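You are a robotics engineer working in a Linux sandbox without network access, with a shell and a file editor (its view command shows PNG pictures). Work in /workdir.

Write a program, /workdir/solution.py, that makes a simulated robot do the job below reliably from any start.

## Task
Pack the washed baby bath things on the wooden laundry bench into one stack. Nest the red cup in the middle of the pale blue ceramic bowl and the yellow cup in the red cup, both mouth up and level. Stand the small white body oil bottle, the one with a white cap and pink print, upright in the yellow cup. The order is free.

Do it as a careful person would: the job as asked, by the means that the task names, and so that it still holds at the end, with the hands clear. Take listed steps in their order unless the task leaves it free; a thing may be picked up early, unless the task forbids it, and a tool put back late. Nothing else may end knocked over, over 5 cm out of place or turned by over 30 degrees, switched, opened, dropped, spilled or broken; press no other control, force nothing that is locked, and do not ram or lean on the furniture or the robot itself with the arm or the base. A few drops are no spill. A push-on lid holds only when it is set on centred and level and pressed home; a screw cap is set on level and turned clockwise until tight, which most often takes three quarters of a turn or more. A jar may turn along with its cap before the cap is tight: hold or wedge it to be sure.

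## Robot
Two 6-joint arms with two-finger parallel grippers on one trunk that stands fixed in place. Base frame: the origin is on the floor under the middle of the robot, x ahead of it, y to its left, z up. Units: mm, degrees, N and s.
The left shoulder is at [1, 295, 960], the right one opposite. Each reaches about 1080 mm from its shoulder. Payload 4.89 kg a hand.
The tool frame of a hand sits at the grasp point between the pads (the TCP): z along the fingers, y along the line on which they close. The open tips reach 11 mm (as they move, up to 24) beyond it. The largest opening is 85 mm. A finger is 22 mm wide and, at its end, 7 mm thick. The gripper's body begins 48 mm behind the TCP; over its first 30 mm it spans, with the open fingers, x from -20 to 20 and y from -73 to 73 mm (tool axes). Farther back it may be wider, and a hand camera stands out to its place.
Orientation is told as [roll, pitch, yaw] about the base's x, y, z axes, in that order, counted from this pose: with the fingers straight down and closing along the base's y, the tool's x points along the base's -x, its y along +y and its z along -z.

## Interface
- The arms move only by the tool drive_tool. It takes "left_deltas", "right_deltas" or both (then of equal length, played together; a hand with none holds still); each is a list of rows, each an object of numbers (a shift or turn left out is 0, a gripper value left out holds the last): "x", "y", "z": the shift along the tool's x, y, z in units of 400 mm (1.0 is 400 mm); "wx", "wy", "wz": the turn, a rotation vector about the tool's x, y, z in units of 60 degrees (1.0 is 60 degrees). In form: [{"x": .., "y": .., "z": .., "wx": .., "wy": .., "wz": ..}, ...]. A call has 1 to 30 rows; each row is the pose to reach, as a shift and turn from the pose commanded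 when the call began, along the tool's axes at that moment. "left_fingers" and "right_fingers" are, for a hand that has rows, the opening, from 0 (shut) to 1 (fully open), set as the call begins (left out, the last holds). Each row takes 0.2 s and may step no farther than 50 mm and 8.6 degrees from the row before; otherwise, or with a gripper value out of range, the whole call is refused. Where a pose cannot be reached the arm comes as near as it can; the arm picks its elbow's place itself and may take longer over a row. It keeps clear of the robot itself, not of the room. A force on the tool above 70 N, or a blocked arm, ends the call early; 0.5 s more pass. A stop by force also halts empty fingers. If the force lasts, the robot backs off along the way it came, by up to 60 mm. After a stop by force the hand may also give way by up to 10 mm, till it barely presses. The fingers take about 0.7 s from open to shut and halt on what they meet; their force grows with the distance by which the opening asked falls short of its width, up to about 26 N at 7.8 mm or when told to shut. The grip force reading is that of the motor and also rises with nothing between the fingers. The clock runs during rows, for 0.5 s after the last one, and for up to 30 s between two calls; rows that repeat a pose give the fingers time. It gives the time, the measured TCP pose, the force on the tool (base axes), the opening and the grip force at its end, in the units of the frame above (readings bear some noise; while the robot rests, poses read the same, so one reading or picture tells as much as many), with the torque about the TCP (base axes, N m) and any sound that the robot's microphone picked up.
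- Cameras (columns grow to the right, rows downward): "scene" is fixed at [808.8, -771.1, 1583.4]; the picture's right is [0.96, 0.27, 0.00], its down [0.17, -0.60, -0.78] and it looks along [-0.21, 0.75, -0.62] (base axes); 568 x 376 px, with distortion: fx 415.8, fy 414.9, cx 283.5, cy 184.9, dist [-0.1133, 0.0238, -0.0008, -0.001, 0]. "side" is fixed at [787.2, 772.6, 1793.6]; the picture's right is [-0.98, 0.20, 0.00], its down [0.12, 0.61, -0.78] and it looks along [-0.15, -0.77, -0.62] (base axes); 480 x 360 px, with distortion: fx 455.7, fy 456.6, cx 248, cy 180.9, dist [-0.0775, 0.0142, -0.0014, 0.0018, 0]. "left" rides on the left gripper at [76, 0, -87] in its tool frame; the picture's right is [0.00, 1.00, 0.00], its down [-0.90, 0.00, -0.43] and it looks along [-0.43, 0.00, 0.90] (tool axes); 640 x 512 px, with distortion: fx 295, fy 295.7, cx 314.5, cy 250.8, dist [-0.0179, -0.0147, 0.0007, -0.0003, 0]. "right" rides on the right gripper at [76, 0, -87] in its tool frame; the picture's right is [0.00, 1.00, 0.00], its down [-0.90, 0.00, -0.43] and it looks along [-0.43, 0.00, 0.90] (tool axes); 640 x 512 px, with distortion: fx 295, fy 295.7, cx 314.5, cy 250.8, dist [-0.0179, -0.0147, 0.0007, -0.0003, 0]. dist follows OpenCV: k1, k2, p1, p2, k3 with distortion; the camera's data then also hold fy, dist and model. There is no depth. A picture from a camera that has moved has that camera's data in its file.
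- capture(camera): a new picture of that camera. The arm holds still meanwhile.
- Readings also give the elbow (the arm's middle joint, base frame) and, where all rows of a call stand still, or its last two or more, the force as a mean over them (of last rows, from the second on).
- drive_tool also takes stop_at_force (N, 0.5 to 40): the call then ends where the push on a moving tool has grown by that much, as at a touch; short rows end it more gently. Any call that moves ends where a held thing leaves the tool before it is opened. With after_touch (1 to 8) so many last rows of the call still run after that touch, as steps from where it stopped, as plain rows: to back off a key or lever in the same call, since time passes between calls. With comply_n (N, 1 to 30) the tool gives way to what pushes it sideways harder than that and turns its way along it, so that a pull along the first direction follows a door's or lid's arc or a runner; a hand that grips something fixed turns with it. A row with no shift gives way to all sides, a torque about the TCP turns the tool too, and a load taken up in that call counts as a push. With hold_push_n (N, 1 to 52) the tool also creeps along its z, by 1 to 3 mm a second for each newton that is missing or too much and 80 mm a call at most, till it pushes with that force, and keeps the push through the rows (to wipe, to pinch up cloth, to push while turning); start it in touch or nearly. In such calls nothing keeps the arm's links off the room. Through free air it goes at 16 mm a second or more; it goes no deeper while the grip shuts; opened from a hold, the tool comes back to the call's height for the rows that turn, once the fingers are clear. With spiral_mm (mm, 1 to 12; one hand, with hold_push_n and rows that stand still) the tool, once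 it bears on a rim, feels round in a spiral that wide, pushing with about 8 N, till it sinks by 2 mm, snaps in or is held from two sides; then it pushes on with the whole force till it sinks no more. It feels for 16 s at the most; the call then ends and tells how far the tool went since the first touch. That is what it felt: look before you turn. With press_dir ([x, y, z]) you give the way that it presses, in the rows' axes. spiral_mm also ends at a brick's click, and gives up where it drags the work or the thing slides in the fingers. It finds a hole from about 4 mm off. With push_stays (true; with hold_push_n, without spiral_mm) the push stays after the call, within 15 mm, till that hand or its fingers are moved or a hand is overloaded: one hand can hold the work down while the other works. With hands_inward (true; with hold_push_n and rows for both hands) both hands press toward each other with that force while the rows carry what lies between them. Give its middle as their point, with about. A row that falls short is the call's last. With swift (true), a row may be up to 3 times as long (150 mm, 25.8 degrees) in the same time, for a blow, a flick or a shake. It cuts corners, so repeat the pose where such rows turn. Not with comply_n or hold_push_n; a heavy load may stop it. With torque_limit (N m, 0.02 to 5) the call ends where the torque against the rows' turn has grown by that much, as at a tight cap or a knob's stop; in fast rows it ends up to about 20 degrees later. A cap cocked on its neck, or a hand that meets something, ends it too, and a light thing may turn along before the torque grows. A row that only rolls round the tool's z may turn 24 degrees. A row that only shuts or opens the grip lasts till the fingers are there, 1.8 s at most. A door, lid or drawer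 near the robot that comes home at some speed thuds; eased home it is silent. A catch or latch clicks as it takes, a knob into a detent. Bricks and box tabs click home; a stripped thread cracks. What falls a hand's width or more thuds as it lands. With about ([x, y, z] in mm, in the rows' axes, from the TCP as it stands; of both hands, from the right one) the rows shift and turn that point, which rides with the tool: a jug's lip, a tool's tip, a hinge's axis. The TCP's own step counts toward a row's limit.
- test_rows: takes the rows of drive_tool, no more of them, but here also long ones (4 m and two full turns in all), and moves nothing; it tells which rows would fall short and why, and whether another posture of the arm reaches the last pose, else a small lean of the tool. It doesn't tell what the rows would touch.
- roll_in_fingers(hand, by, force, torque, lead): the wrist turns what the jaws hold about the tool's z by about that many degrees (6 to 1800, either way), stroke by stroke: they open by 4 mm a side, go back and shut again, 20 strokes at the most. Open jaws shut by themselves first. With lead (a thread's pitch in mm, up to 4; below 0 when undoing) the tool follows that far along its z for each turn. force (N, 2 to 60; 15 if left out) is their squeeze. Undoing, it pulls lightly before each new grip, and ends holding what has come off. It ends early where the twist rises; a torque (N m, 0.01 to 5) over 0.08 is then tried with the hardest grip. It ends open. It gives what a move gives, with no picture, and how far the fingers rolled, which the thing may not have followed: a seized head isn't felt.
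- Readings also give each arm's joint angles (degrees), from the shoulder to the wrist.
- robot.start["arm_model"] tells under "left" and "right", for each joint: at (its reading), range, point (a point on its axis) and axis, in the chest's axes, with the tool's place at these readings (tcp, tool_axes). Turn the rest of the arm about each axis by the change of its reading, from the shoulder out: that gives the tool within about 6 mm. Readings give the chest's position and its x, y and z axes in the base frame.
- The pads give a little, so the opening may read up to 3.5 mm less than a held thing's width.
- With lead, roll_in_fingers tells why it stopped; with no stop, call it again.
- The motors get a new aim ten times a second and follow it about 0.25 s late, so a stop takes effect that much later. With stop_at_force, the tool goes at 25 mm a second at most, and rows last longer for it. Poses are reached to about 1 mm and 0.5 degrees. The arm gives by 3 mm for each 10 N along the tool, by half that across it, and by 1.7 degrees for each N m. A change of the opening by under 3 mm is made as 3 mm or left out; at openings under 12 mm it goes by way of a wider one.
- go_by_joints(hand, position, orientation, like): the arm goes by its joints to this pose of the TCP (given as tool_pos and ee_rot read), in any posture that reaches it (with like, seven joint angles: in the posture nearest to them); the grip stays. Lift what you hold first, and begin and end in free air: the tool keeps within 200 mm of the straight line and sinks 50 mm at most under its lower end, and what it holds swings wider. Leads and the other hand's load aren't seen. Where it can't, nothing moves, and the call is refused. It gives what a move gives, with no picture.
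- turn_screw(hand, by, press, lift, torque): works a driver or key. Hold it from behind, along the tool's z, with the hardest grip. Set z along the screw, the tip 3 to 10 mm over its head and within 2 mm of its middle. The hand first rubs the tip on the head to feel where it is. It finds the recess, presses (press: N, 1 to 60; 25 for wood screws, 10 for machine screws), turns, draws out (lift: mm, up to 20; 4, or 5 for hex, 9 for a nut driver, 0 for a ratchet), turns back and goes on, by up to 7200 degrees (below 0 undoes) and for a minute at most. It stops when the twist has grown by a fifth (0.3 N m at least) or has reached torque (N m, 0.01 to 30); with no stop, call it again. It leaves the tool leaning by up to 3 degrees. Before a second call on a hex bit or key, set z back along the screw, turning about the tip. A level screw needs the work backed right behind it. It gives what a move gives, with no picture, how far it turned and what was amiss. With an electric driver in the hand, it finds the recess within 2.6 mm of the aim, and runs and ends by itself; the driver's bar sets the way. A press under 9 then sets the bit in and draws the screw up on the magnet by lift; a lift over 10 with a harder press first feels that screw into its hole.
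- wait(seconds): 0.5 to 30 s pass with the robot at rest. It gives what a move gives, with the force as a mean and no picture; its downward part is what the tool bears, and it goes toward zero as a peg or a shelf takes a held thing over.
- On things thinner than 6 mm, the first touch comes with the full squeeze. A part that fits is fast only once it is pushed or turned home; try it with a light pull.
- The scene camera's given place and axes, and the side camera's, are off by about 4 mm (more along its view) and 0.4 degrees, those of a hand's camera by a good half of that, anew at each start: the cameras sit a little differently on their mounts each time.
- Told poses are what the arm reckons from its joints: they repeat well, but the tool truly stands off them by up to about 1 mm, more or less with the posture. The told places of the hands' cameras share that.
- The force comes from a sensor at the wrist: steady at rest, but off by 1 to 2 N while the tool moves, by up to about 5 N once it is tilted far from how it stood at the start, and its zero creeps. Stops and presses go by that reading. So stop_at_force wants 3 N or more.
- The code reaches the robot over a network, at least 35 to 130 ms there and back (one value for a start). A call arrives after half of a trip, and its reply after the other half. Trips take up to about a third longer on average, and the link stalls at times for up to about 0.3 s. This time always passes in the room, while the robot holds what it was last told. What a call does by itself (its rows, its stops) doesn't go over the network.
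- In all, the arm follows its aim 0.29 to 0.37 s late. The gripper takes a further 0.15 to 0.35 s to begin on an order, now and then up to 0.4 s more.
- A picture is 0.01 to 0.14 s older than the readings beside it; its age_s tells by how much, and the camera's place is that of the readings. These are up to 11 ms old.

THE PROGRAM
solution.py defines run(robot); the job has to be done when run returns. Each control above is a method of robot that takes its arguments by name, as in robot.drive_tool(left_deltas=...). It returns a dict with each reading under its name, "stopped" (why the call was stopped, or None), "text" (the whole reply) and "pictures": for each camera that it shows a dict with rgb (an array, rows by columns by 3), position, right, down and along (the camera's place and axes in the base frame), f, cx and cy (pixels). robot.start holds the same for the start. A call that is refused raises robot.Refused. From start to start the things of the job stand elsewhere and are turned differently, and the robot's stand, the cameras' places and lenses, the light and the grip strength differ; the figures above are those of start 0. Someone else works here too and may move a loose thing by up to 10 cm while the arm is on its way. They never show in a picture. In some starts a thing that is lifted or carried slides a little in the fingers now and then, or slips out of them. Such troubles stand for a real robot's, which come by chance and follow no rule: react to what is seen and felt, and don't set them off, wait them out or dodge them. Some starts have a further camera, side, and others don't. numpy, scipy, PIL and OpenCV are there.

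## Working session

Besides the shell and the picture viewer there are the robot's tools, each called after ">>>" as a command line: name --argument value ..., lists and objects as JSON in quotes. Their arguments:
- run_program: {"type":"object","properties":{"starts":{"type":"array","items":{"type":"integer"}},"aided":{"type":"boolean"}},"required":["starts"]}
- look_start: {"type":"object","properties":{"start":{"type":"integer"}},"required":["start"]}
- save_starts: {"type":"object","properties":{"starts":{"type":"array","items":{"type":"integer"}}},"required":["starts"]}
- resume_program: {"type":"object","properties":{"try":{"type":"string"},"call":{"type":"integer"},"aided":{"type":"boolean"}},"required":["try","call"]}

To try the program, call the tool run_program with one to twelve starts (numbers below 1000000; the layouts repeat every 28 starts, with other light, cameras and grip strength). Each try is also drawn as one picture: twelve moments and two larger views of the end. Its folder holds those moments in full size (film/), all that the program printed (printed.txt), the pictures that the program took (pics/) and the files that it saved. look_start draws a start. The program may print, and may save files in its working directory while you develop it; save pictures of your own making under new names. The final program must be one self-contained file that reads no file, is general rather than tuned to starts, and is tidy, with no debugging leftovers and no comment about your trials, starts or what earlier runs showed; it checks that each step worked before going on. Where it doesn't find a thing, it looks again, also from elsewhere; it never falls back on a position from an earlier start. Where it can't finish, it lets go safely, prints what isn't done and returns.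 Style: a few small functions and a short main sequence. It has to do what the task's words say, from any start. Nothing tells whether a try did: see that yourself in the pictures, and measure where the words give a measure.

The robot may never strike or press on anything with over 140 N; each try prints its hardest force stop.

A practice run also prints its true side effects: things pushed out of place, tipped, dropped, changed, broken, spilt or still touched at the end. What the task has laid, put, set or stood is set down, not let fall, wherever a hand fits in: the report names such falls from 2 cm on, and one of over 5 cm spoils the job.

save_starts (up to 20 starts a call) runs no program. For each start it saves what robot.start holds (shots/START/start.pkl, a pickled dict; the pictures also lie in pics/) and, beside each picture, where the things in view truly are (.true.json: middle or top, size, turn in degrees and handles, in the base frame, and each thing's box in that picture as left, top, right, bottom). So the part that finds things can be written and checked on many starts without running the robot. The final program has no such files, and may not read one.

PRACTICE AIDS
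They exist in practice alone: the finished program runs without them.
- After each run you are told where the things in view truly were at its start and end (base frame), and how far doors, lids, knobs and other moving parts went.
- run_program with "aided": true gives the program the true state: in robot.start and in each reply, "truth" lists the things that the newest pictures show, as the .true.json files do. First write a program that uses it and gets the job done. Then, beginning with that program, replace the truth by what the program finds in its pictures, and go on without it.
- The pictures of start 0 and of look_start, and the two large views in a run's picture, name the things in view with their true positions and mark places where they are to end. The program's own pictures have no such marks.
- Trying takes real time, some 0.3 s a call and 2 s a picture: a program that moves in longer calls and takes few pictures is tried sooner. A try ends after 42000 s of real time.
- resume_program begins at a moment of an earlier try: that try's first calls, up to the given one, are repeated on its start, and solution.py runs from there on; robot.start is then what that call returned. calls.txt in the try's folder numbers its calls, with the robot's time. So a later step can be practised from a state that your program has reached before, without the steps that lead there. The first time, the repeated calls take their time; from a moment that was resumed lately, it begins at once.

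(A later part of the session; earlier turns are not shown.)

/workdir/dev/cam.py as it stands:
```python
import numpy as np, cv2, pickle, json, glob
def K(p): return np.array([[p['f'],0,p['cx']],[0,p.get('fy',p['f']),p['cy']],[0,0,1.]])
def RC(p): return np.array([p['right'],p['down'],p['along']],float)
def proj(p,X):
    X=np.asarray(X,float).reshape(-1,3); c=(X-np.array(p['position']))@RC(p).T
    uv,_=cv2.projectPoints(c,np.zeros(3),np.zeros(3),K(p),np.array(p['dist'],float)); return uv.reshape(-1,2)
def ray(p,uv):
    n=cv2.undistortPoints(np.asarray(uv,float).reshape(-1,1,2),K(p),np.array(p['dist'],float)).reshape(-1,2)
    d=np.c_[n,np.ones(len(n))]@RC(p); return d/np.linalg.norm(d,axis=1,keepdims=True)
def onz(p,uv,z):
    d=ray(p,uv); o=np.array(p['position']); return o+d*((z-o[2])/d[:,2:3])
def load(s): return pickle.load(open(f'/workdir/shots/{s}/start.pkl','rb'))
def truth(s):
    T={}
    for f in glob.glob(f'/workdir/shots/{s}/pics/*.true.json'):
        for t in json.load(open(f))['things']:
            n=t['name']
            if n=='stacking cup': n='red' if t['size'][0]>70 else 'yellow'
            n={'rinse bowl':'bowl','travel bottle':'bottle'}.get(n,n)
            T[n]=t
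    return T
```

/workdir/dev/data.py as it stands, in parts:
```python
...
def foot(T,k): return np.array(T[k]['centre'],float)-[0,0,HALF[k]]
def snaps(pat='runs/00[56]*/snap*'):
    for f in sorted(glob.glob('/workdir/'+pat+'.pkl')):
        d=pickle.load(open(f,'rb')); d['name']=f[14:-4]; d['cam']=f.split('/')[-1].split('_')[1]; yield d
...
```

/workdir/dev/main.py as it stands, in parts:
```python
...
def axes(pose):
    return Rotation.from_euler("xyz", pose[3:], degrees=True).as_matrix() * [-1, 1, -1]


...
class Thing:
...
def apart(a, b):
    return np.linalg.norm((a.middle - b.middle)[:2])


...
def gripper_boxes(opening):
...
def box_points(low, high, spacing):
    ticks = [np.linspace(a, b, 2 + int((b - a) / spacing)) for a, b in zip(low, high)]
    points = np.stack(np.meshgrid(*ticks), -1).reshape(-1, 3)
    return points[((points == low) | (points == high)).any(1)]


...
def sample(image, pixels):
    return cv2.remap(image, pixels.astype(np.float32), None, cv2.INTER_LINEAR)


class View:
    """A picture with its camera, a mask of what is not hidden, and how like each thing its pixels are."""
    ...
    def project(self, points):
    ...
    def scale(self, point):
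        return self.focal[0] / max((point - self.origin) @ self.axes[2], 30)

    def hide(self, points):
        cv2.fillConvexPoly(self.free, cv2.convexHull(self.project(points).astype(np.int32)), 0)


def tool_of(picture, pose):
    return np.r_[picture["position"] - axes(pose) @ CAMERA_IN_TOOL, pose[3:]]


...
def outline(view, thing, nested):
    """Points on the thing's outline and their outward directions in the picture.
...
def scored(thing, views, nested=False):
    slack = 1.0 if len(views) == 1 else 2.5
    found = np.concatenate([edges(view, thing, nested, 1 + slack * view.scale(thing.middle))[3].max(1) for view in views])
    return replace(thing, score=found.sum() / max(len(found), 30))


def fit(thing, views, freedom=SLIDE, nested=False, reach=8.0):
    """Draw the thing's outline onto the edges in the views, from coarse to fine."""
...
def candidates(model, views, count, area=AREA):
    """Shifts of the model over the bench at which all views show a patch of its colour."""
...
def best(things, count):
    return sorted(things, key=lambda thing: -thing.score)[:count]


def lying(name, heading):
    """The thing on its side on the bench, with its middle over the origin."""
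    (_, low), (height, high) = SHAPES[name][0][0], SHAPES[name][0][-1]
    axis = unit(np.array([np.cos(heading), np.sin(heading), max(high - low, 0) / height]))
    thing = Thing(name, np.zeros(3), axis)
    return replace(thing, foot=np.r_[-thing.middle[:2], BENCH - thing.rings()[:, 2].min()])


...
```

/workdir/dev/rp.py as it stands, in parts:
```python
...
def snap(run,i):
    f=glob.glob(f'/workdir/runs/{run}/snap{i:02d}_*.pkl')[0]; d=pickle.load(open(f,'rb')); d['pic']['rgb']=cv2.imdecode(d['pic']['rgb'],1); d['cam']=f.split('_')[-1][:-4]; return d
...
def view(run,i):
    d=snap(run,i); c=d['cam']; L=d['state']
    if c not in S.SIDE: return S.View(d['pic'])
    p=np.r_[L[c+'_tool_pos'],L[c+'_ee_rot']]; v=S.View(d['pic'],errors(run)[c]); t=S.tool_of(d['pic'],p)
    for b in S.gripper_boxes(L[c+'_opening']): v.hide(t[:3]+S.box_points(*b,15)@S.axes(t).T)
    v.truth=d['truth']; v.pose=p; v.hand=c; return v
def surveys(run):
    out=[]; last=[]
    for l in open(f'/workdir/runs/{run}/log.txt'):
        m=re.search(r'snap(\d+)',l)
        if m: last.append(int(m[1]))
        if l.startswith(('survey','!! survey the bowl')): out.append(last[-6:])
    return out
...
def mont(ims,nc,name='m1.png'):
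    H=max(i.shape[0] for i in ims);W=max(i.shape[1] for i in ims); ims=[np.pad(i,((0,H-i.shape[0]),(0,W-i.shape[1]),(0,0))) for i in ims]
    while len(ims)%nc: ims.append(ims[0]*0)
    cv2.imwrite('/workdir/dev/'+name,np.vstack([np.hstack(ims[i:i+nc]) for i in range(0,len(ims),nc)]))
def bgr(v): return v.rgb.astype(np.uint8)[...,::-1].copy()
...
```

View /workdir/dev/m1.png

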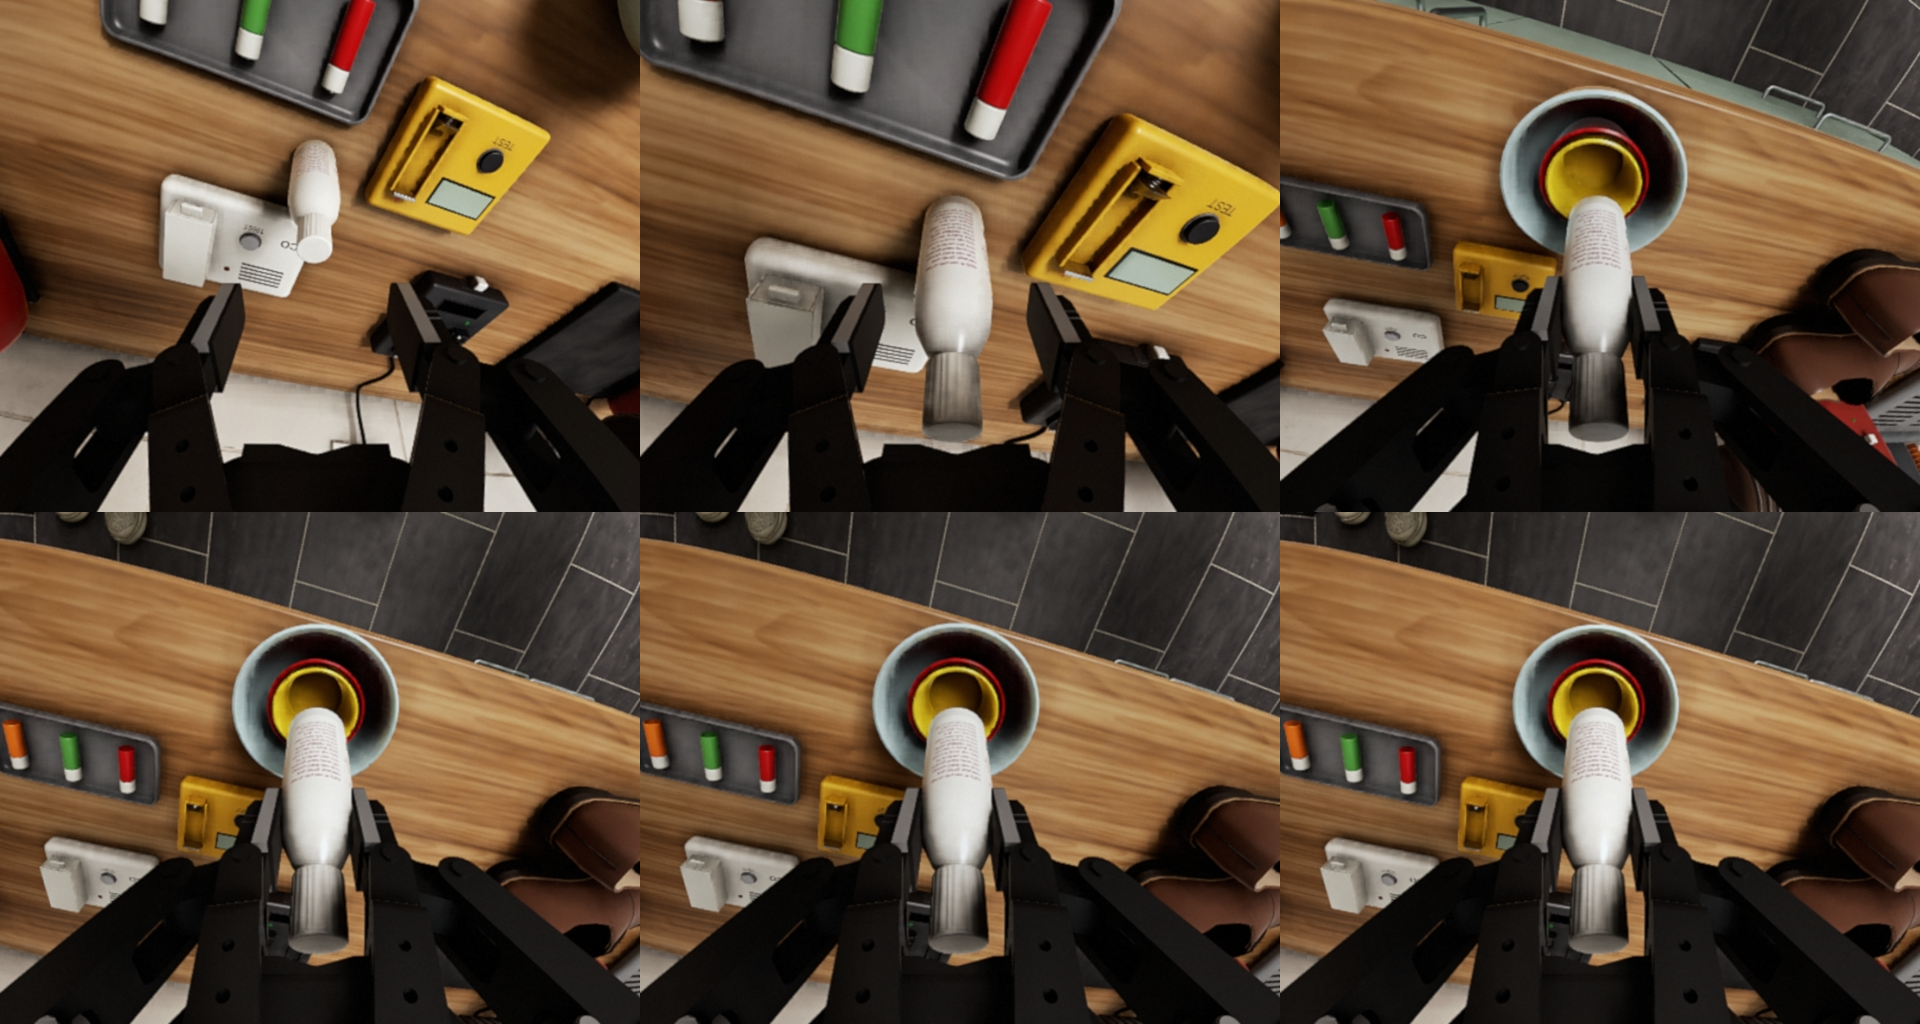

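```bash
cd /workdir/dev; cat > t9.py <<'E'
from rp import *
import sys
def heldsnaps(run,name):
    out=[];last=None
    for l in open(f'/workdir/runs/{run}/log.txt'):
        m=re.search(r'snap(\d+)',l)
        if m: last=int(m[1])
        if l.startswith('watch_load '+name): out.append(last)
    return out
if __name__=='__main__':
  ims=[]
  for run in sorted(glob.glob('/workdir/runs/00[89]*')):
    run=run.split('/')[-1]; i=heldsnaps(run,'bottle')[0]; v=view(run,i); T=v.truth['bottle']
    print(run,T)
    t=S.Thing('bottle',np.array(T['centre'])-[0,0,52.5],S.UP)
    im=bgr(v); z=2; im=cv2.resize(im,None,fx=z,fy=z,interpolation=cv2.INTER_CUBIC)
    im=(255*(im/255)**.7).astype(np.uint8)
    for p in v.project(S.outline(v,t,False)[0]): cv2.circle(im,tuple(((p+.5)*z).astype(int).tolist()),2,(0,255,0),-1)
    ims.append(im[250:1024,440:820])
  mont(ims,5)
E
python t9.py
```

```text
008_start33 {'name': 'travel bottle', 'centre': [749.0, 54.0, 1042.0], 'size': [32.0, 32.0, 105.0], 'yaw': 14.0, 'tilt': 1, 'foot_top_z': [990.0, 1095.0]}
009_start100 {'name': 'travel bottle', 'centre': [712.0, -43.0, 1043.0], 'size': [32.0, 32.0, 105.0], 'yaw': -84.0, 'tilt': 1, 'foot_top_z': [990.0, 1095.0]}
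009_start101 {'name': 'travel bottle', 'centre': [693.0, 99.0, 1045.0], 'size': [32.0, 32.0, 105.0], 'yaw': 62.0, 'tilt': 0, 'foot_top_z': [992.0, 1097.0]}
009_start102 {'name': 'travel bottle', 'centre': [738.0, 109.0, 1042.0], 'size': [32.0, 32.0, 105.0], 'yaw': 42.0, 'tilt': 0, 'foot_top_z': [989.0, 1095.0]}
009_start103 {'name': 'travel bottle', 'centre': [737.0, -9.0, 1043.0], 'size': [32.0, 32.0, 105.0], 'yaw': 7.0, 'tilt': 3, 'foot_top_z': [989.0, 1096.0]}
009_start104 {'name': 'travel bottle', 'centre': [764.0, 3.0, 1042.0], 'size': [32.0, 32.0, 105.0], 'yaw': -79.0, 'tilt': 0, 'foot_top_z': [989.0, 1094.0]}
009_start105 {'name': 'travel bottle', 'centre': [705.0, -84.0, 1043.0], 'size': [32.0, 32.0, 105.0], 'yaw': 131.0, 'tilt': 0, 'foot_top_z': [991.0, 1096.0]}
009_start106 {'name': 'travel bottle', 'centre': [707.0, 34.0, 1043.0], 'size': [32.0, 32.0, 105.0], 'yaw': 6.0, 'tilt': 0, 'foot_top_z': [990.0, 1096.0]}
009_start107 {'name': 'travel bottle', 'centre': [690.0, -140.0, 1043.0], 'size': [32.0, 32.0, 105.0], 'yaw': 61.0, 'tilt': 0, 'foot_top_z': [990.0, 1096.0]}
```

View /workdir/dev/m1.png

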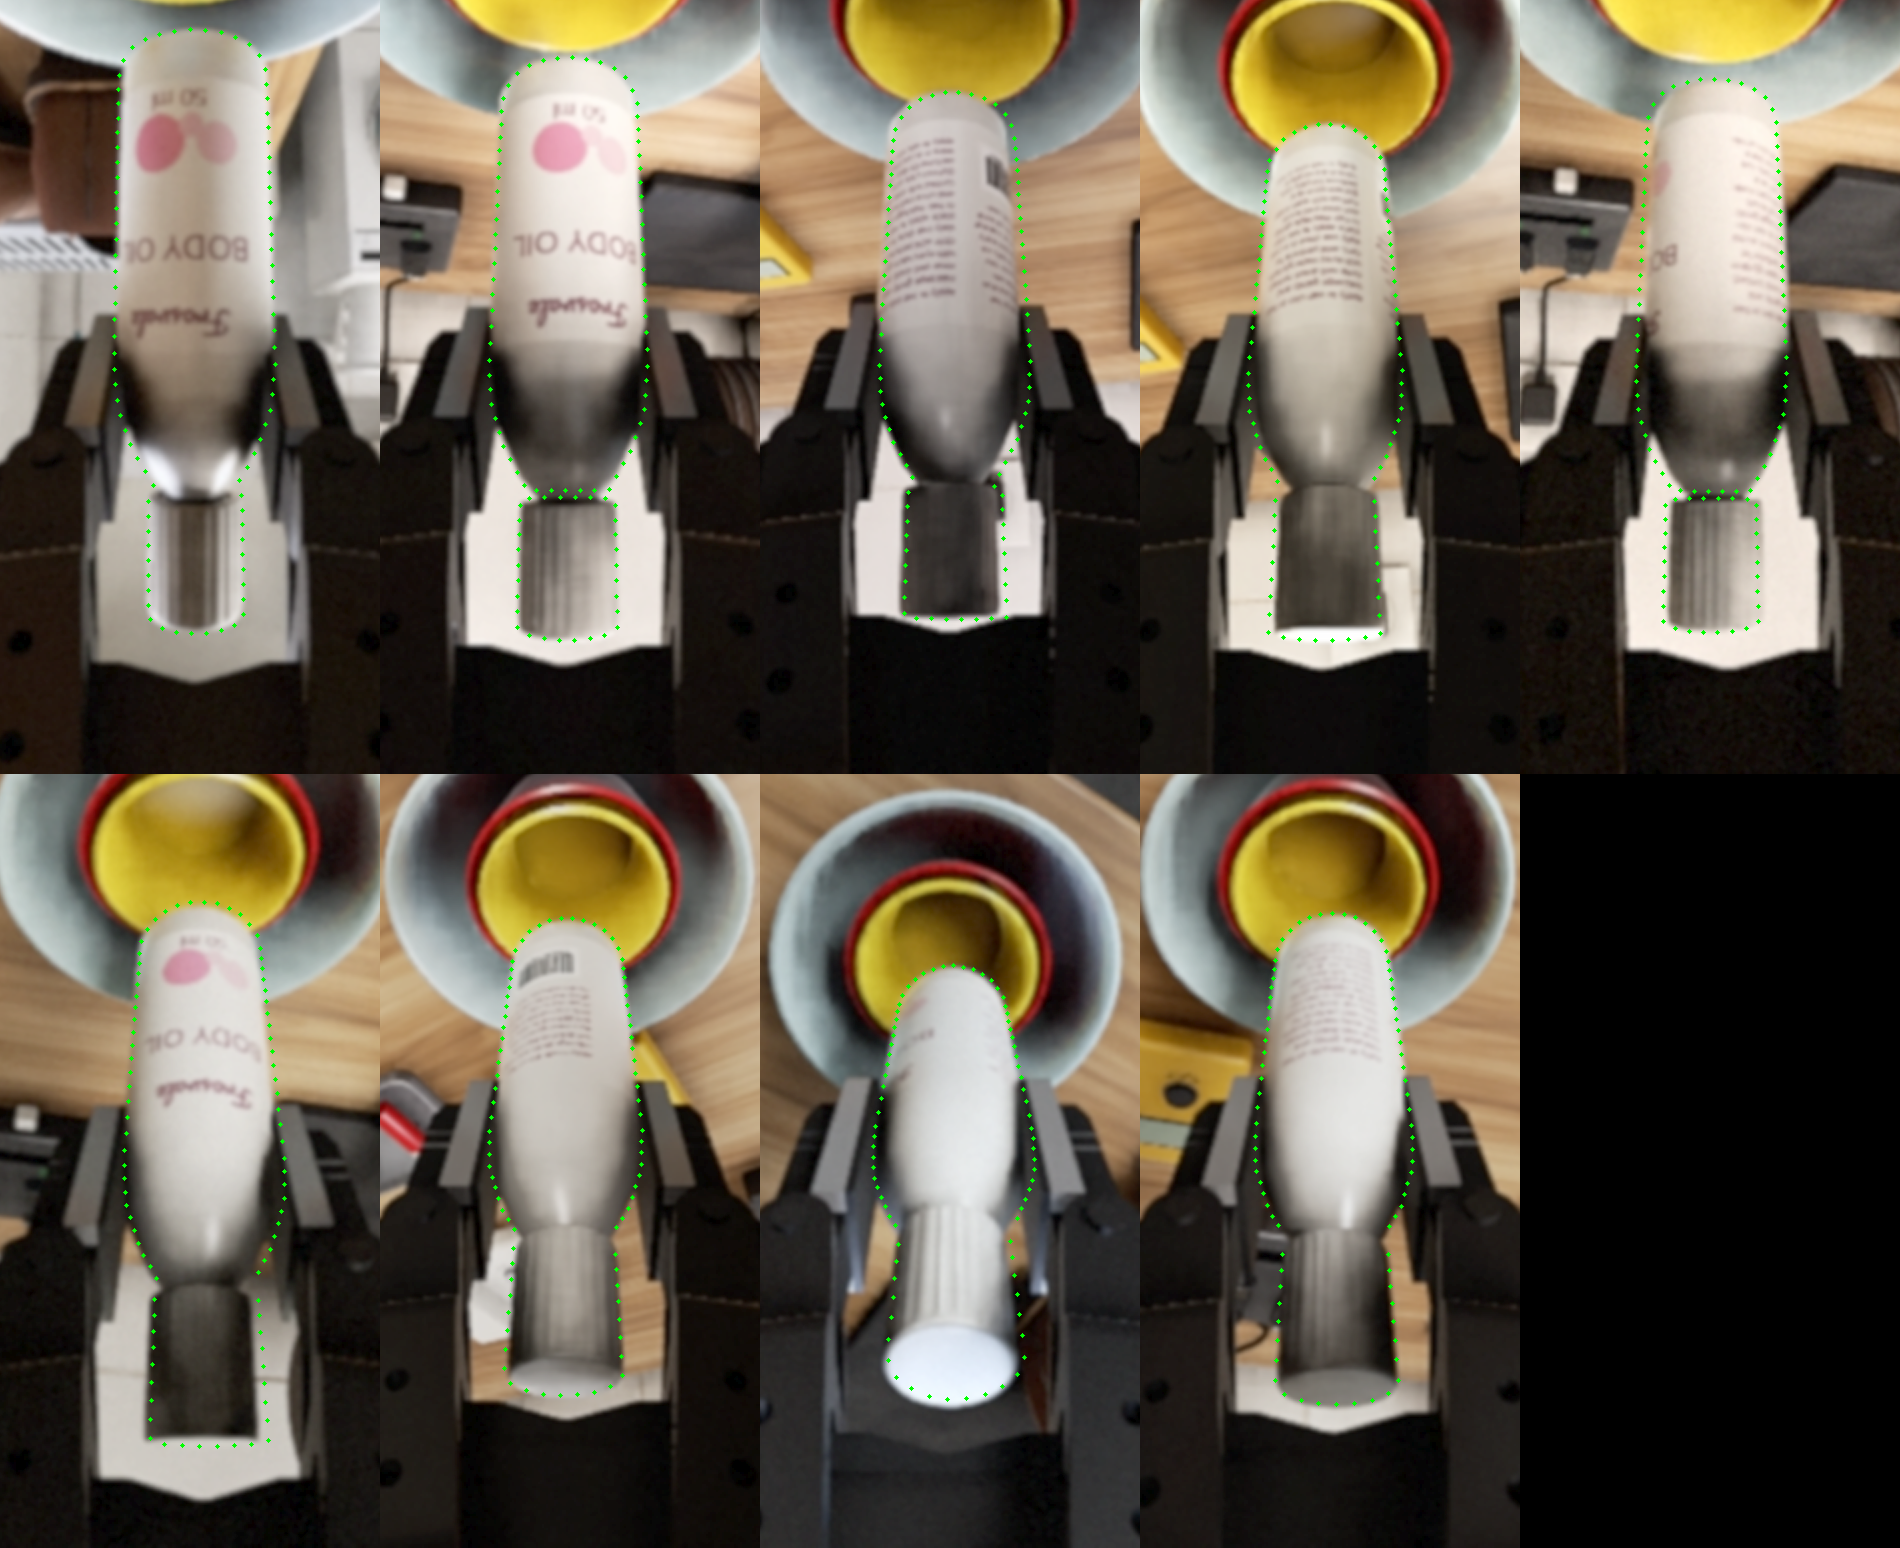

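```bash
cd /workdir/dev; cat > t10.py <<'E'
from rp import *
run='009_start105'
ims=[]
for ids in surveys(run)[:2]:
    for i in ids:
        v=view(run,i); T=v.truth['bottle']
        t=S.Thing('bottle',np.array(T['centre'])-[0,0,52.5],S.UP)
        im=bgr(v)
        print(i,round(S.scored(t,[v,v]).score,2),end='; ')
        for p in v.project(S.outline(v,t,False)[0])[::2]: cv2.circle(im,tuple((p+.5).astype(int).tolist()),1,(0,255,0),-1)
        cv2.circle(im,tuple(v.project(np.array([988,-343,916.])).astype(int).tolist()),30,(255,0,255),1)
        ims.append(im)
mont([ims[i] for i in (0,2,3,6,8,11)],3)
E
python t10.py
```

```text
2 0.43; 3 0.32; 4 0.36; 5 0.56; 6 0.52; 7 0.55; 9 0.37; 10 0.31; 11 0.34; 12 0.57; 13 0.56; 14 0.49; 
```

View /workdir/dev/m1.png

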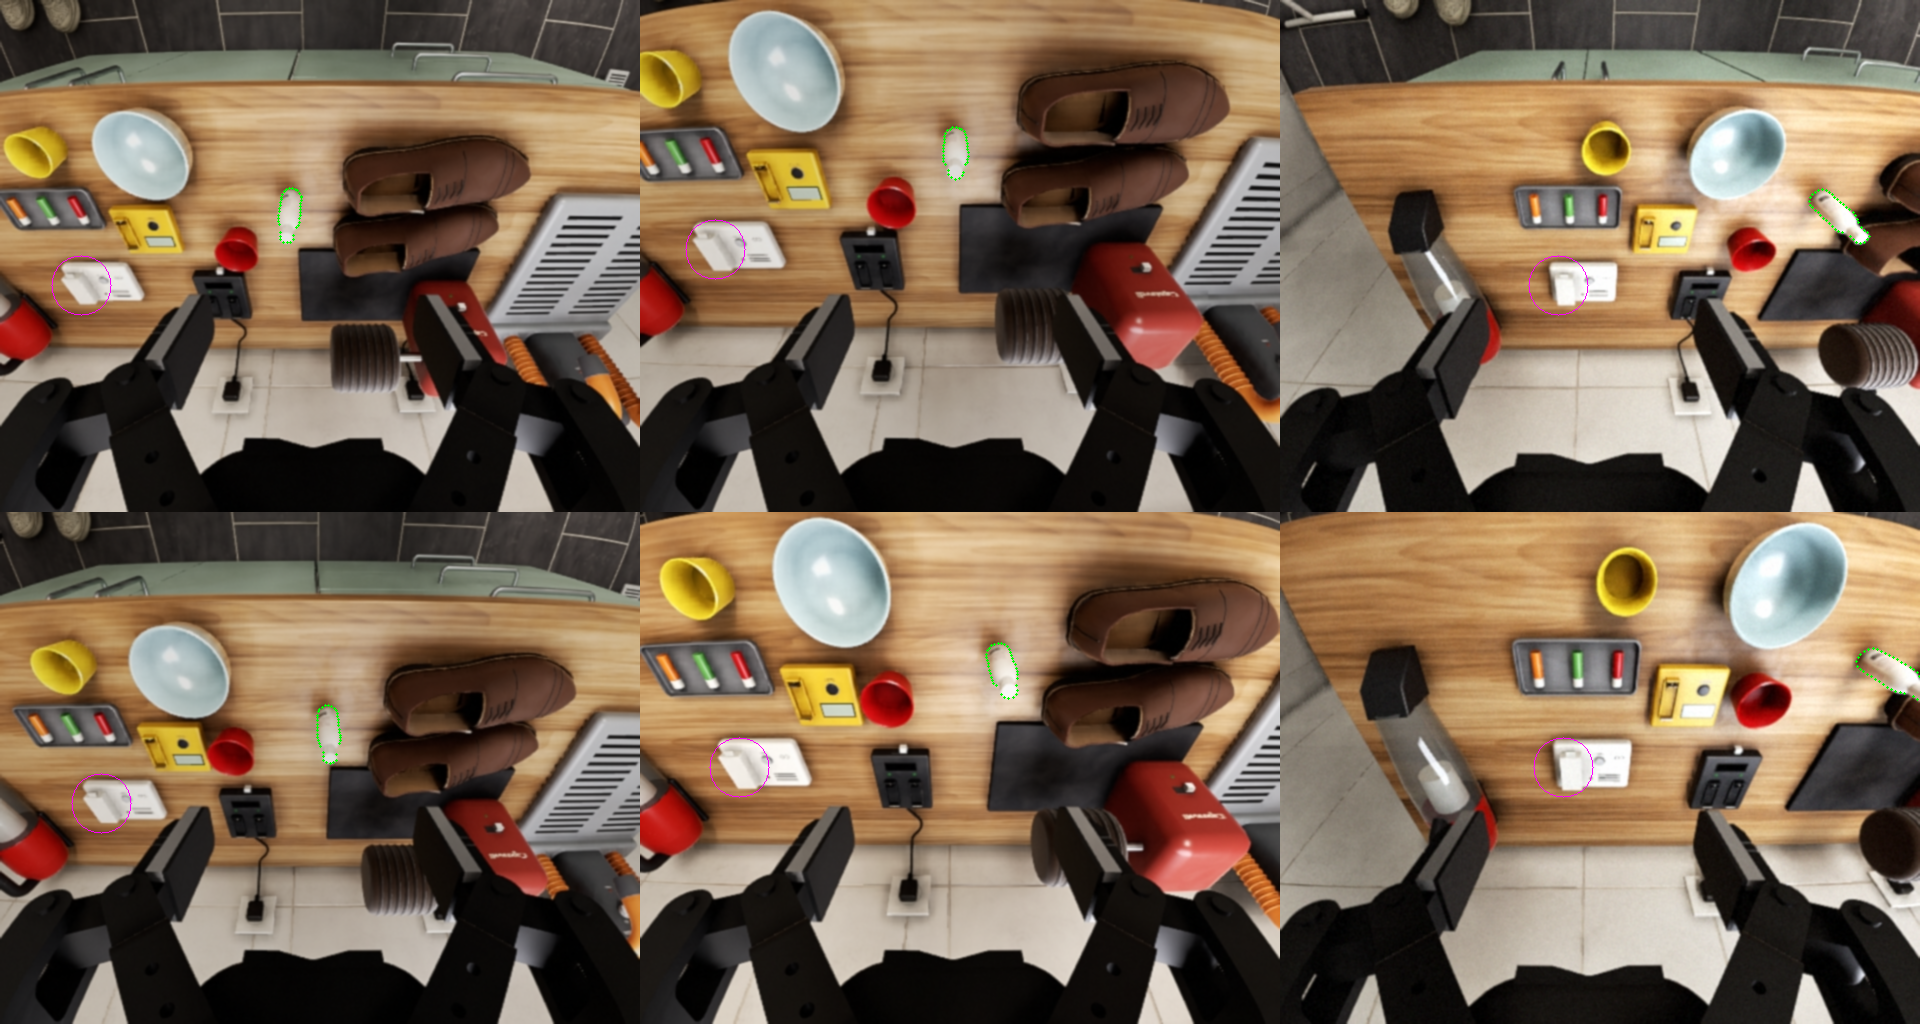

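```bash
cd /workdir/dev; cat data.py; cat t7.py | head -60; ls /workdir/runs/006_start29 | head -50
```

```text
import glob,pickle,numpy as np,sys
sys.path.insert(0,'/workdir/dev')
from cam import load,truth
HALF={'red':22.5,'yellow':22.5,'bowl':30.5,'bottle':52.5}
def foot(T,k): return np.array(T[k]['centre'],float)-[0,0,HALF[k]]
def snaps(pat='runs/00[56]*/snap*'):
    for f in sorted(glob.glob('/workdir/'+pat+'.pkl')):
        d=pickle.load(open(f,'rb')); d['name']=f[14:-4]; d['cam']=f.split('/')[-1].split('_')[1]; yield d
def starts(r=range(40)):
    for s in r:
        L=load(s); T=truth(s)
        for c,p in L['pictures'].items(): yield dict(pic=p,state=L,truth=T,name=f'{s}_{c}',cam=c)
import os; os.environ['M']='main'
from data import *; import main as S, time, cv2, pickle
CAL=pickle.load(open('cal.pkl','rb')); N={'red':'red cup','yellow':'yellow cup','bowl':'bowl','bottle':'bottle'}
def mk(d):
    c=d['cam']; L=d['state']; p=np.r_[L[c+'_tool_pos'],L[c+'_ee_rot']]
    v=S.View(d['pic'],CAL.get((d['name'].split('/')[0],c),np.zeros(3))); t=S.tool_of(d['pic'],p)
    for b in S.gripper_boxes(L[c+'_opening']): v.hide(t[:3]+S.box_points(*b,15)@S.axes(t).T)
    return v
ims=[]
for s in (29,31,33,34,37,38,43,45):
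    D=list(snaps(f'runs/006_start{s}/snap0[0-5]*')); V=[mk(d) for d in D]; vs=[V[i] for i in(0,2,3,5)]
    t=time.time(); things={n:S.find(n,vs) for n in S.STACK}; t1=time.time()
    P=np.vstack([S.surface_points(V[k+1],[V[k],V[k+2]]) for k in(0,3)]); t2=time.time(); W=S.World(vs,things,['bowl'],P); t3=time.time()
    print(s,'times',np.round(np.diff([t,t1,t2,t3]),1),{n:(np.round(x.foot[:2]).tolist(),round(float(x.score),2)) for n,x in things.items()})
    H=(W.field<0).sum(2)*5; im=cv2.applyColorMap(np.clip(H*1.1,0,255).astype(np.uint8),cv2.COLORMAP_TURBO); im[H==0]=0; im[W.bare]=90; im=cv2.resize(im,None,fx=3,fy=3,interpolation=0)
    px=lambda p: tuple((((p[:2]-S.AREA[0])/5*3)[::-1]).astype(int).tolist())
    for x in things.values(): cv2.circle(im,px(x.foot),int(x.radius*.6),(255,255,255),1)
    for sp in W.free_spots(things['red cup']): cv2.circle(im,px(sp),3,(255,0,255),-1)
    for n in S.STACK[1:]:
        t=time.time(); p=S.plan_transfer(W,things[n],[]); g=S.grasp_pose(things[n],p.load,p.turn)
        print('   ',n,p.hand,'cost',round(p.cost,1),'turn',np.round(p.turn),'room',round(W.room(p.hand,g,S.GRIPS[n].approach,ignore=[n]),1),'stretch',round(S.posture(p.hand,S.raised(g,S.GRIPS[n].lift))[0]),'spot',p.spot,'set',S.setting_yaw(W,p.hand,p.load,p.spot),round(time.time()-t,1))
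        y=S.axes(g)[:,1]; cv2.line(im,px(g[:3]-66*y),px(g[:3]+66*y),(0,0,255),2)
        W.things[n]=S.Thing(n,S.seat(W,n),S.UP); W.stacked.append(n)
    ims.append(im[:,60:700])
ims.append(ims[0]*0); cv2.imwrite('m1.png',np.vstack([np.hstack(ims[i:i+3]) for i in(0,3,6)]))
calls.txt
film
film.png
log.txt
pics
printed.txt
snap00_left_survey.pkl
snap01_left_survey.pkl
snap02_left_survey.pkl
snap03_right_survey.pkl
snap04_right_survey.pkl
snap05_right_survey.pkl
snap06_scene_survey.pkl
snap07_side_survey.pkl
snap08_right_prered.pkl
snap09_right_nearred.pkl
snap10_right_liftred.pkl
snap11_right_overred.pkl
snap12_right_upred.pkl
snap13_right_preyellow.pkl
snap14_right_nearyellow.pkl
snap15_right_liftyellow.pkl
snap16_right_overyellow.pkl
snap17_right_upyellow.pkl
snap18_left_prebottle.pkl
snap19_left_nearbottle.pkl
snap20_left_liftbottle.pkl
snap21_left_overbottle.pkl
snap22_left_upbottle.pkl
snap23_scene_end.pkl
snap24_side_end.pkl
solution.py
```

```bash
cd /workdir/dev; cat > sets.py <<'E'
from rp import *
import data,os
CAL=pickle.load(open('/workdir/dev/cal.pkl','rb')); N={'red':'red cup','yellow':'yellow cup','bowl':'bowl','bottle':'bottle'}
def mk(d):
    c=d['cam']; L=d['state']; p=np.r_[L[c+'_tool_pos'],L[c+'_ee_rot']]
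    v=S.View(d['pic'],CAL.get((d['name'].split('/')[0],c),np.zeros(3))); t=S.tool_of(d['pic'],p)
    for b in S.gripper_boxes(L[c+'_opening']): v.hide(t[:3]+S.box_points(*b,15)@S.axes(t).T)
    v.truth={N[k]:x for k,x in d['truth'].items() if k in N}; return v
def allsurveys(pat='00[89]*',old=True):
    if old:
      for s in (29,31,33,34,37,38,43,45):
        V=[mk(d) for d in data.snaps(f'runs/006_start{s}/snap0[0-5]*')]; yield f'006_{s}',V
    for run in sorted(glob.glob('/workdir/runs/'+pat)):
        run=run.split('/')[-1]
        for k,ids in enumerate(surveys(run)): yield f'{run}:{k}',[view(run,i) for i in ids]
def true(V,n):
    T=V[-1].truth[n]; return S.Thing(n,np.array(T['centre'],float)-[0,0,{'bowl':30.5,'bottle':52.5}.get(n,22.5)],S.UP)
E
cat > t11.py <<'E'
from sets import *
out={}
for name,V in allsurveys():
    t=true(V,'bottle'); vs=[V[i] for i in (0,2,3,5)]
    if t.foot[2]>904: continue
    up=[S.fit(c,vs) for c in S.candidates(S.Thing('bottle',S.BENCH*S.UP,S.UP),vs,8)]
    g=[c for h in np.arange(12)*np.pi/6 for c in S.candidates(S.lying('bottle',h),vs,3)]
    ly=[S.fit(c,vs,S.SWIVEL) for c in S.best(g,24)]
    tr=S.fit(t,vs); out[name]=(tr,[x for x in up if S.apart(x,t)>10],ly)
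    br=[]
    for v in vs:
        p,n=S.outline(v,tr,False); px=v.project(p); ok=S.sample(v.free,px[None])[0]>.99
        if ok.sum()<20: continue
        i=S.sample(v.rgb,(px-3*n)[None])[0][ok]; o=S.sample(v.rgb,(px+3*n)[None])[0][ok]
        br.append((np.percentile(i[:,2]/i[:,0],[15,50]).round(2).tolist(),np.percentile(o[:,2]/o[:,0],[50,85]).round(2).tolist()))
    print(name,'%.2f up %.2f ly %.2f'%(tr.score,max([x.score for x in out[name][1]]+[0]),max(x.score for x in ly)),np.round(np.array(br[0]+br[-1],float).ravel(),2))
pickle.dump(out,open('hyp.pkl','wb'))
E
time python t11.py
```

```text
006_29 0.62 up 0.39 ly 0.52 [0.68 0.92 0.46 0.51 0.76 0.83 0.43 0.47]
006_31 0.74 up 0.34 ly 0.55 [0.75 0.83 0.35 0.42 0.66 0.79 0.37 0.77]
006_33 0.56 up 0.34 ly 0.47 [0.65 0.79 0.47 0.5  0.66 0.91 0.58 0.99]
006_34 0.62 up 0.32 ly 0.48 [0.65 0.81 0.36 0.46 0.5  0.75 0.36 0.41]
006_37 0.70 up 0.37 ly 0.52 [0.82 0.9  0.48 0.51 0.77 0.9  0.55 0.97]
006_38 0.64 up 0.32 ly 0.50 [0.76 0.87 0.42 0.48 0.53 0.79 0.41 0.74]
006_43 0.76 up 0.34 ly 0.53 [0.8  0.83 0.4  0.43 0.87 0.94 0.44 0.48]
006_45 0.75 up 0.35 ly 0.52 [0.74 0.82 0.35 0.4  0.66 0.84 0.39 0.76]
008_start33:0 0.57 up 0.33 ly 0.46 [0.67 0.8  0.48 0.51 0.68 0.9  0.59 1.  ]
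009_start100:0 0.62 up 0.40 ly 0.54 [0.79 0.85 0.53 0.9  0.46 0.89 0.62 0.93]
009_start100:1 0.62 up 0.41 ly 0.52 [0.77 0.84 0.59 0.88 0.58 0.88 0.58 0.89]
009_start101:0 0.74 up 0.36 ly 0.50 [0.88 0.9  0.43 0.46 0.73 0.96 0.51 1.05]
009_start102:0 0.66 up 0.36 ly 0.51 [0.77 0.88 0.45 0.48 0.55 0.85 0.46 0.53]
009_start103:0 0.72 up 0.36 ly 0.49 [0.87 0.93 0.45 0.52 0.63 0.82 0.42 0.85]
009_start104:0 0.66 up 0.33 ly 0.53 [0.88 0.94 0.49 0.81 0.6  0.83 0.55 0.6 ]
009_start104:1 0.66 up 0.36 ly 0.52 [0.88 0.94 0.5  0.96 0.59 0.81 0.52 0.57]
009_start105:0 0.48 up 0.40 ly 0.49 [0.83 0.89 0.66 0.73 0.55 0.91 0.52 0.67]
009_start105:1 0.45 up 0.41 ly 0.49 [0.8  0.87 0.71 0.77 0.54 0.84  nan  nan]
009_start105:2 0.52 up 0.41 ly 0.50 [0.79 0.88 0.6  0.66 0.58 0.91 0.65 0.75]
009_start106:0 0.59 up 0.38 ly 0.51 [0.79 0.94 0.42 0.47 0.53 0.77 0.48 0.53]
009_start106:1 0.61 up 0.40 ly 0.52 [0.81 0.94 0.41 0.47 0.54 0.82 0.47 0.54]
009_start107:0 0.58 up 0.41 ly 0.48 [0.82 0.98 0.48 0.96 0.82 0.92 0.46 0.95]
009_start107:1 0.58 up 0.37 ly 0.50 [0.84 0.97 0.5  0.98 0.81 0.9  0.45 0.96]/workdir/dev/t11.py:15: RuntimeWarning: invalid value encountered in divide
  br.append((np.percentile(i[:,2]/i[:,0],[15,50]).round(2).tolist(),np.percentile(o[:,2]/o[:,0],[50,85]).round(2).tolist()))

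real	1m1.408s
user	1m0.865s
sys	0m0.187s
```

```bash
cd /workdir/dev; cat > t12.py <<'E'
from sets import *
H=pickle.load(open('hyp.pkl','rb'))
raw={}
def prof(v,t):
    pts,n=S.outline(v,t,False); reach=1+2.5*v.scale(t.middle)
    off=np.arange(-int(reach)-3,int(reach)+4.); px=v.project(pts)[:,None]+off[:,None]*n[:,None]
    c,l,f=(S.sample(i,px) for i in (v.rgb,v.likeness[t.name],v.free)); seen=(f[:,np.abs(off)==3]>.99).all(1)
    return c[seen],l[seen],f[seen]
for name,V in allsurveys():
    if name not in H: continue
    vs=[V[i] for i in (0,2,3,5)]; tr,up,ly=H[name]
    raw[name]=[[[prof(v,t) for v in vs] for t in g] for g in ([tr],S.best(up,4),S.best(ly,10))]
pickle.dump(raw,open('raw.pkl','wb'))
E
python t12.py; cat > t13.py <<'E'
import pickle,numpy as np,itertools
raw=pickle.load(open('raw.pkl','rb'))
ramp=lambda x,a,b: np.clip((x-a)/(b-a),0,1)
def sc(P,k,pen,pw,mode,agg):
    out=[]
    for c,l,f in P:
        i,o=c[:,2:-4],c[:,4:-2]; step=np.linalg.norm(i-o,axis=2)/(np.linalg.norm(i+o,axis=2)/2+60)
        ins,outs=np.maximum(l[:,:-6],l[:,1:-5]),l[:,6:]
        if mode==1: outs=outs*ramp((c[:,6:,2]+1)/(c[:,6:,0]+1),.68,.88)
        out.append(((step/(step+k))*ins*(1-pen*outs**pw)*f[:,:-6]*f[:,6:]).max(1))
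    a=np.concatenate(out)
    if agg==0: return a.sum()/max(len(a),30)
    if agg==1: return np.sqrt(a).mean()**2
    if agg==2: return np.sort(a)[:int(.7*len(a))].mean()
    if agg==3: return np.sort(a)[:int(.5*len(a))].mean()
res=[]
for p in itertools.product((.1,.05),(.6,.3,0.8),(1,3),(0,1),(0,1,2,3)):
    R=np.array([[max([sc(P,*p) for P in g]+[0]) for g in r] for r in raw.values()])
    res.append(((R[:,0]/R[:,1:].max(1)).min(),R[:,0].min()/R[:,1:].max(),np.median(R[:,0]/R[:,1:].max(1)),p,R[:,0].min(),R[:,1].max(),R[:,2].max()))
for r in sorted(res,reverse=True)[:14]+[x for x in res if x[3]==(.1,.6,1,0,0)]: print(np.round(r[:3],2),r[3],np.round(r[4:],2))
E
python t13.py
```

```text
[1.56 1.08 2.06] (0.1, 0.8, 3, 1, 3) [0.33 0.18 0.31]
[1.41 1.02 1.99] (0.05, 0.8, 3, 1, 3) [0.43 0.26 0.42]
[1.39 1.09 2.17] (0.05, 0.8, 1, 1, 3) [0.37 0.22 0.34]
[1.38 0.98 1.77] (0.1, 0.6, 3, 1, 3) [0.34 0.21 0.35]
[1.36 1.03 2.27] (0.1, 0.8, 1, 1, 3) [0.27 0.15 0.26]
[1.3  1.01 1.63] (0.05, 0.6, 3, 1, 3) [0.46 0.29 0.46]
[1.26 1.   1.82] (0.05, 0.6, 1, 1, 3) [0.4  0.27 0.4 ]
[1.26 0.96 1.88] (0.1, 0.6, 1, 1, 3) [0.29 0.19 0.31]
[1.25 1.02 1.46] (0.05, 0.8, 3, 1, 2) [0.54 0.39 0.53]
[1.22 0.99 1.4 ] (0.1, 0.8, 3, 1, 1) [0.49 0.36 0.49]
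[1.2  0.95 1.48] (0.1, 0.8, 3, 1, 2) [0.42 0.3  0.44]
[1.19 0.99 1.4 ] (0.05, 0.8, 3, 1, 1) [0.59 0.45 0.59]
[1.17 0.97 1.34] (0.05, 0.6, 3, 1, 2) [0.55 0.42 0.56]
[1.17 1.   1.43] (0.05, 0.8, 1, 1, 1) [0.55 0.42 0.54]
[0.91 0.82 1.23] (0.1, 0.6, 1, 0, 0) [0.45 0.41 0.55]
```

```bash
cd /workdir/dev; cat > t13.py <<'E'
import pickle,numpy as np,itertools
raw=pickle.load(open('raw.pkl','rb'))
ramp=lambda x,a,b: np.clip((x-a)/(b-a),0,1)
def sc(P,k,lo,hi,ip,pen,pw,share):
    out=[]
    for c,l,f in P:
        l=ramp((c[...,2]+1)/(c[...,0]+1),lo,hi)*ramp(c[...,2]+1,25,85)
        i,o=c[:,2:-4],c[:,4:-2]; step=np.linalg.norm(i-o,axis=2)/(np.linalg.norm(i+o,axis=2)/2+60)
        ins,outs=np.maximum(l[:,:-6],l[:,1:-5]),l[:,6:]
        out.append(((step/(step+k))*ins**ip*(1-pen*outs**pw)*f[:,:-6]*f[:,6:]).max(1))
    a=np.concatenate(out)
    return np.sort(a)[:int(share*len(a))].mean()
res=[]
for p in itertools.product((.1,),(.58,.5),(.78,.85,.9),(1,.5),(.6,.8),(1,2,3),(.5,)):
    R=np.array([[max([sc(P,*p) for P in g]+[0]) for g in r] for r in raw.values()])
    res.append(((R[:,0]/R[:,1:].max(1)).min(),R[:,0].min()/R[:,1:].max(),np.median(R[:,0]/R[:,1:].max(1)),p,R[:,0].min(),R[:,1].max(),R[:,2].max()))
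for r in sorted(res,reverse=True)[:24]+[x for x in res if x[3]==(.1,.58,.78,1,.6,1,.5)]: print(np.round(r[:3],2),r[3],np.round(r[4:],2))
E
python t13.py
```

```text
[1.62 1.16 2.22] (0.1, 0.5, 0.9, 0.5, 0.8, 3, 0.5) [0.32 0.19 0.27]
[1.51 1.09 2.02] (0.1, 0.58, 0.9, 0.5, 0.8, 3, 0.5) [0.31 0.19 0.28]
[1.49 1.06 1.96] (0.1, 0.5, 0.9, 1, 0.8, 3, 0.5) [0.28 0.18 0.26]
[1.48 1.15 2.33] (0.1, 0.5, 0.85, 0.5, 0.8, 3, 0.5) [0.29 0.19 0.25]
[1.46 1.05 1.85] (0.1, 0.5, 0.9, 0.5, 0.6, 3, 0.5) [0.33 0.21 0.32]
[1.46 1.13 2.18] (0.1, 0.58, 0.85, 0.5, 0.8, 3, 0.5) [0.29 0.19 0.26]
[1.45 1.08 2.25] (0.1, 0.5, 0.9, 0.5, 0.8, 2, 0.5) [0.28 0.17 0.26]
[1.45 1.07 2.06] (0.1, 0.58, 0.9, 0.5, 0.8, 2, 0.5) [0.28 0.17 0.26]
[1.39 0.98 1.68] (0.1, 0.58, 0.9, 0.5, 0.6, 3, 0.5) [0.32 0.21 0.33]
[1.38 1.04 1.98] (0.1, 0.5, 0.85, 0.5, 0.6, 3, 0.5) [0.32 0.21 0.31]
[1.36 1.02 1.91] (0.1, 0.5, 0.9, 0.5, 0.6, 2, 0.5) [0.31 0.2  0.3 ]
[1.35 0.98 1.83] (0.1, 0.58, 0.9, 1, 0.8, 2, 0.5) [0.24 0.16 0.25]
[1.35 0.99 1.78] (0.1, 0.58, 0.9, 1, 0.8, 3, 0.5) [0.27 0.18 0.27]
[1.35 1.05 1.95] (0.1, 0.58, 0.85, 1, 0.8, 3, 0.5) [0.26 0.18 0.25]
[1.34 1.05 2.1 ] (0.1, 0.5, 0.85, 1, 0.8, 3, 0.5) [0.26 0.18 0.25]
[1.34 0.95 1.65] (0.1, 0.5, 0.9, 1, 0.6, 3, 0.5) [0.29 0.2  0.31]
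[1.34 1.01 1.99] (0.1, 0.5, 0.9, 1, 0.8, 2, 0.5) [0.24 0.16 0.24]
[1.33 1.01 1.85] (0.1, 0.58, 0.85, 0.5, 0.6, 3, 0.5) [0.31 0.21 0.3 ]
[1.32 0.96 1.76] (0.1, 0.58, 0.9, 0.5, 0.6, 2, 0.5) [0.3  0.2  0.31]
[1.31 1.03 2.48] (0.1, 0.5, 0.85, 0.5, 0.8, 2, 0.5) [0.25 0.18 0.25]
[1.31 1.03 2.28] (0.1, 0.58, 0.85, 0.5, 0.8, 2, 0.5) [0.26 0.17 0.25]
[1.27 1.   1.97] (0.1, 0.5, 0.85, 0.5, 0.6, 2, 0.5) [0.29 0.2  0.29]
[1.25 0.96 1.82] (0.1, 0.5, 0.85, 1, 0.6, 3, 0.5) [0.29 0.21 0.3 ]
[1.24 0.93 1.65] (0.1, 0.5, 0.9, 1, 0.6, 2, 0.5) [0.27 0.19 0.29]
[0.86 0.69 2.02] (0.1, 0.58, 0.78, 1, 0.6, 1, 0.5) [0.2  0.19 0.28]
```

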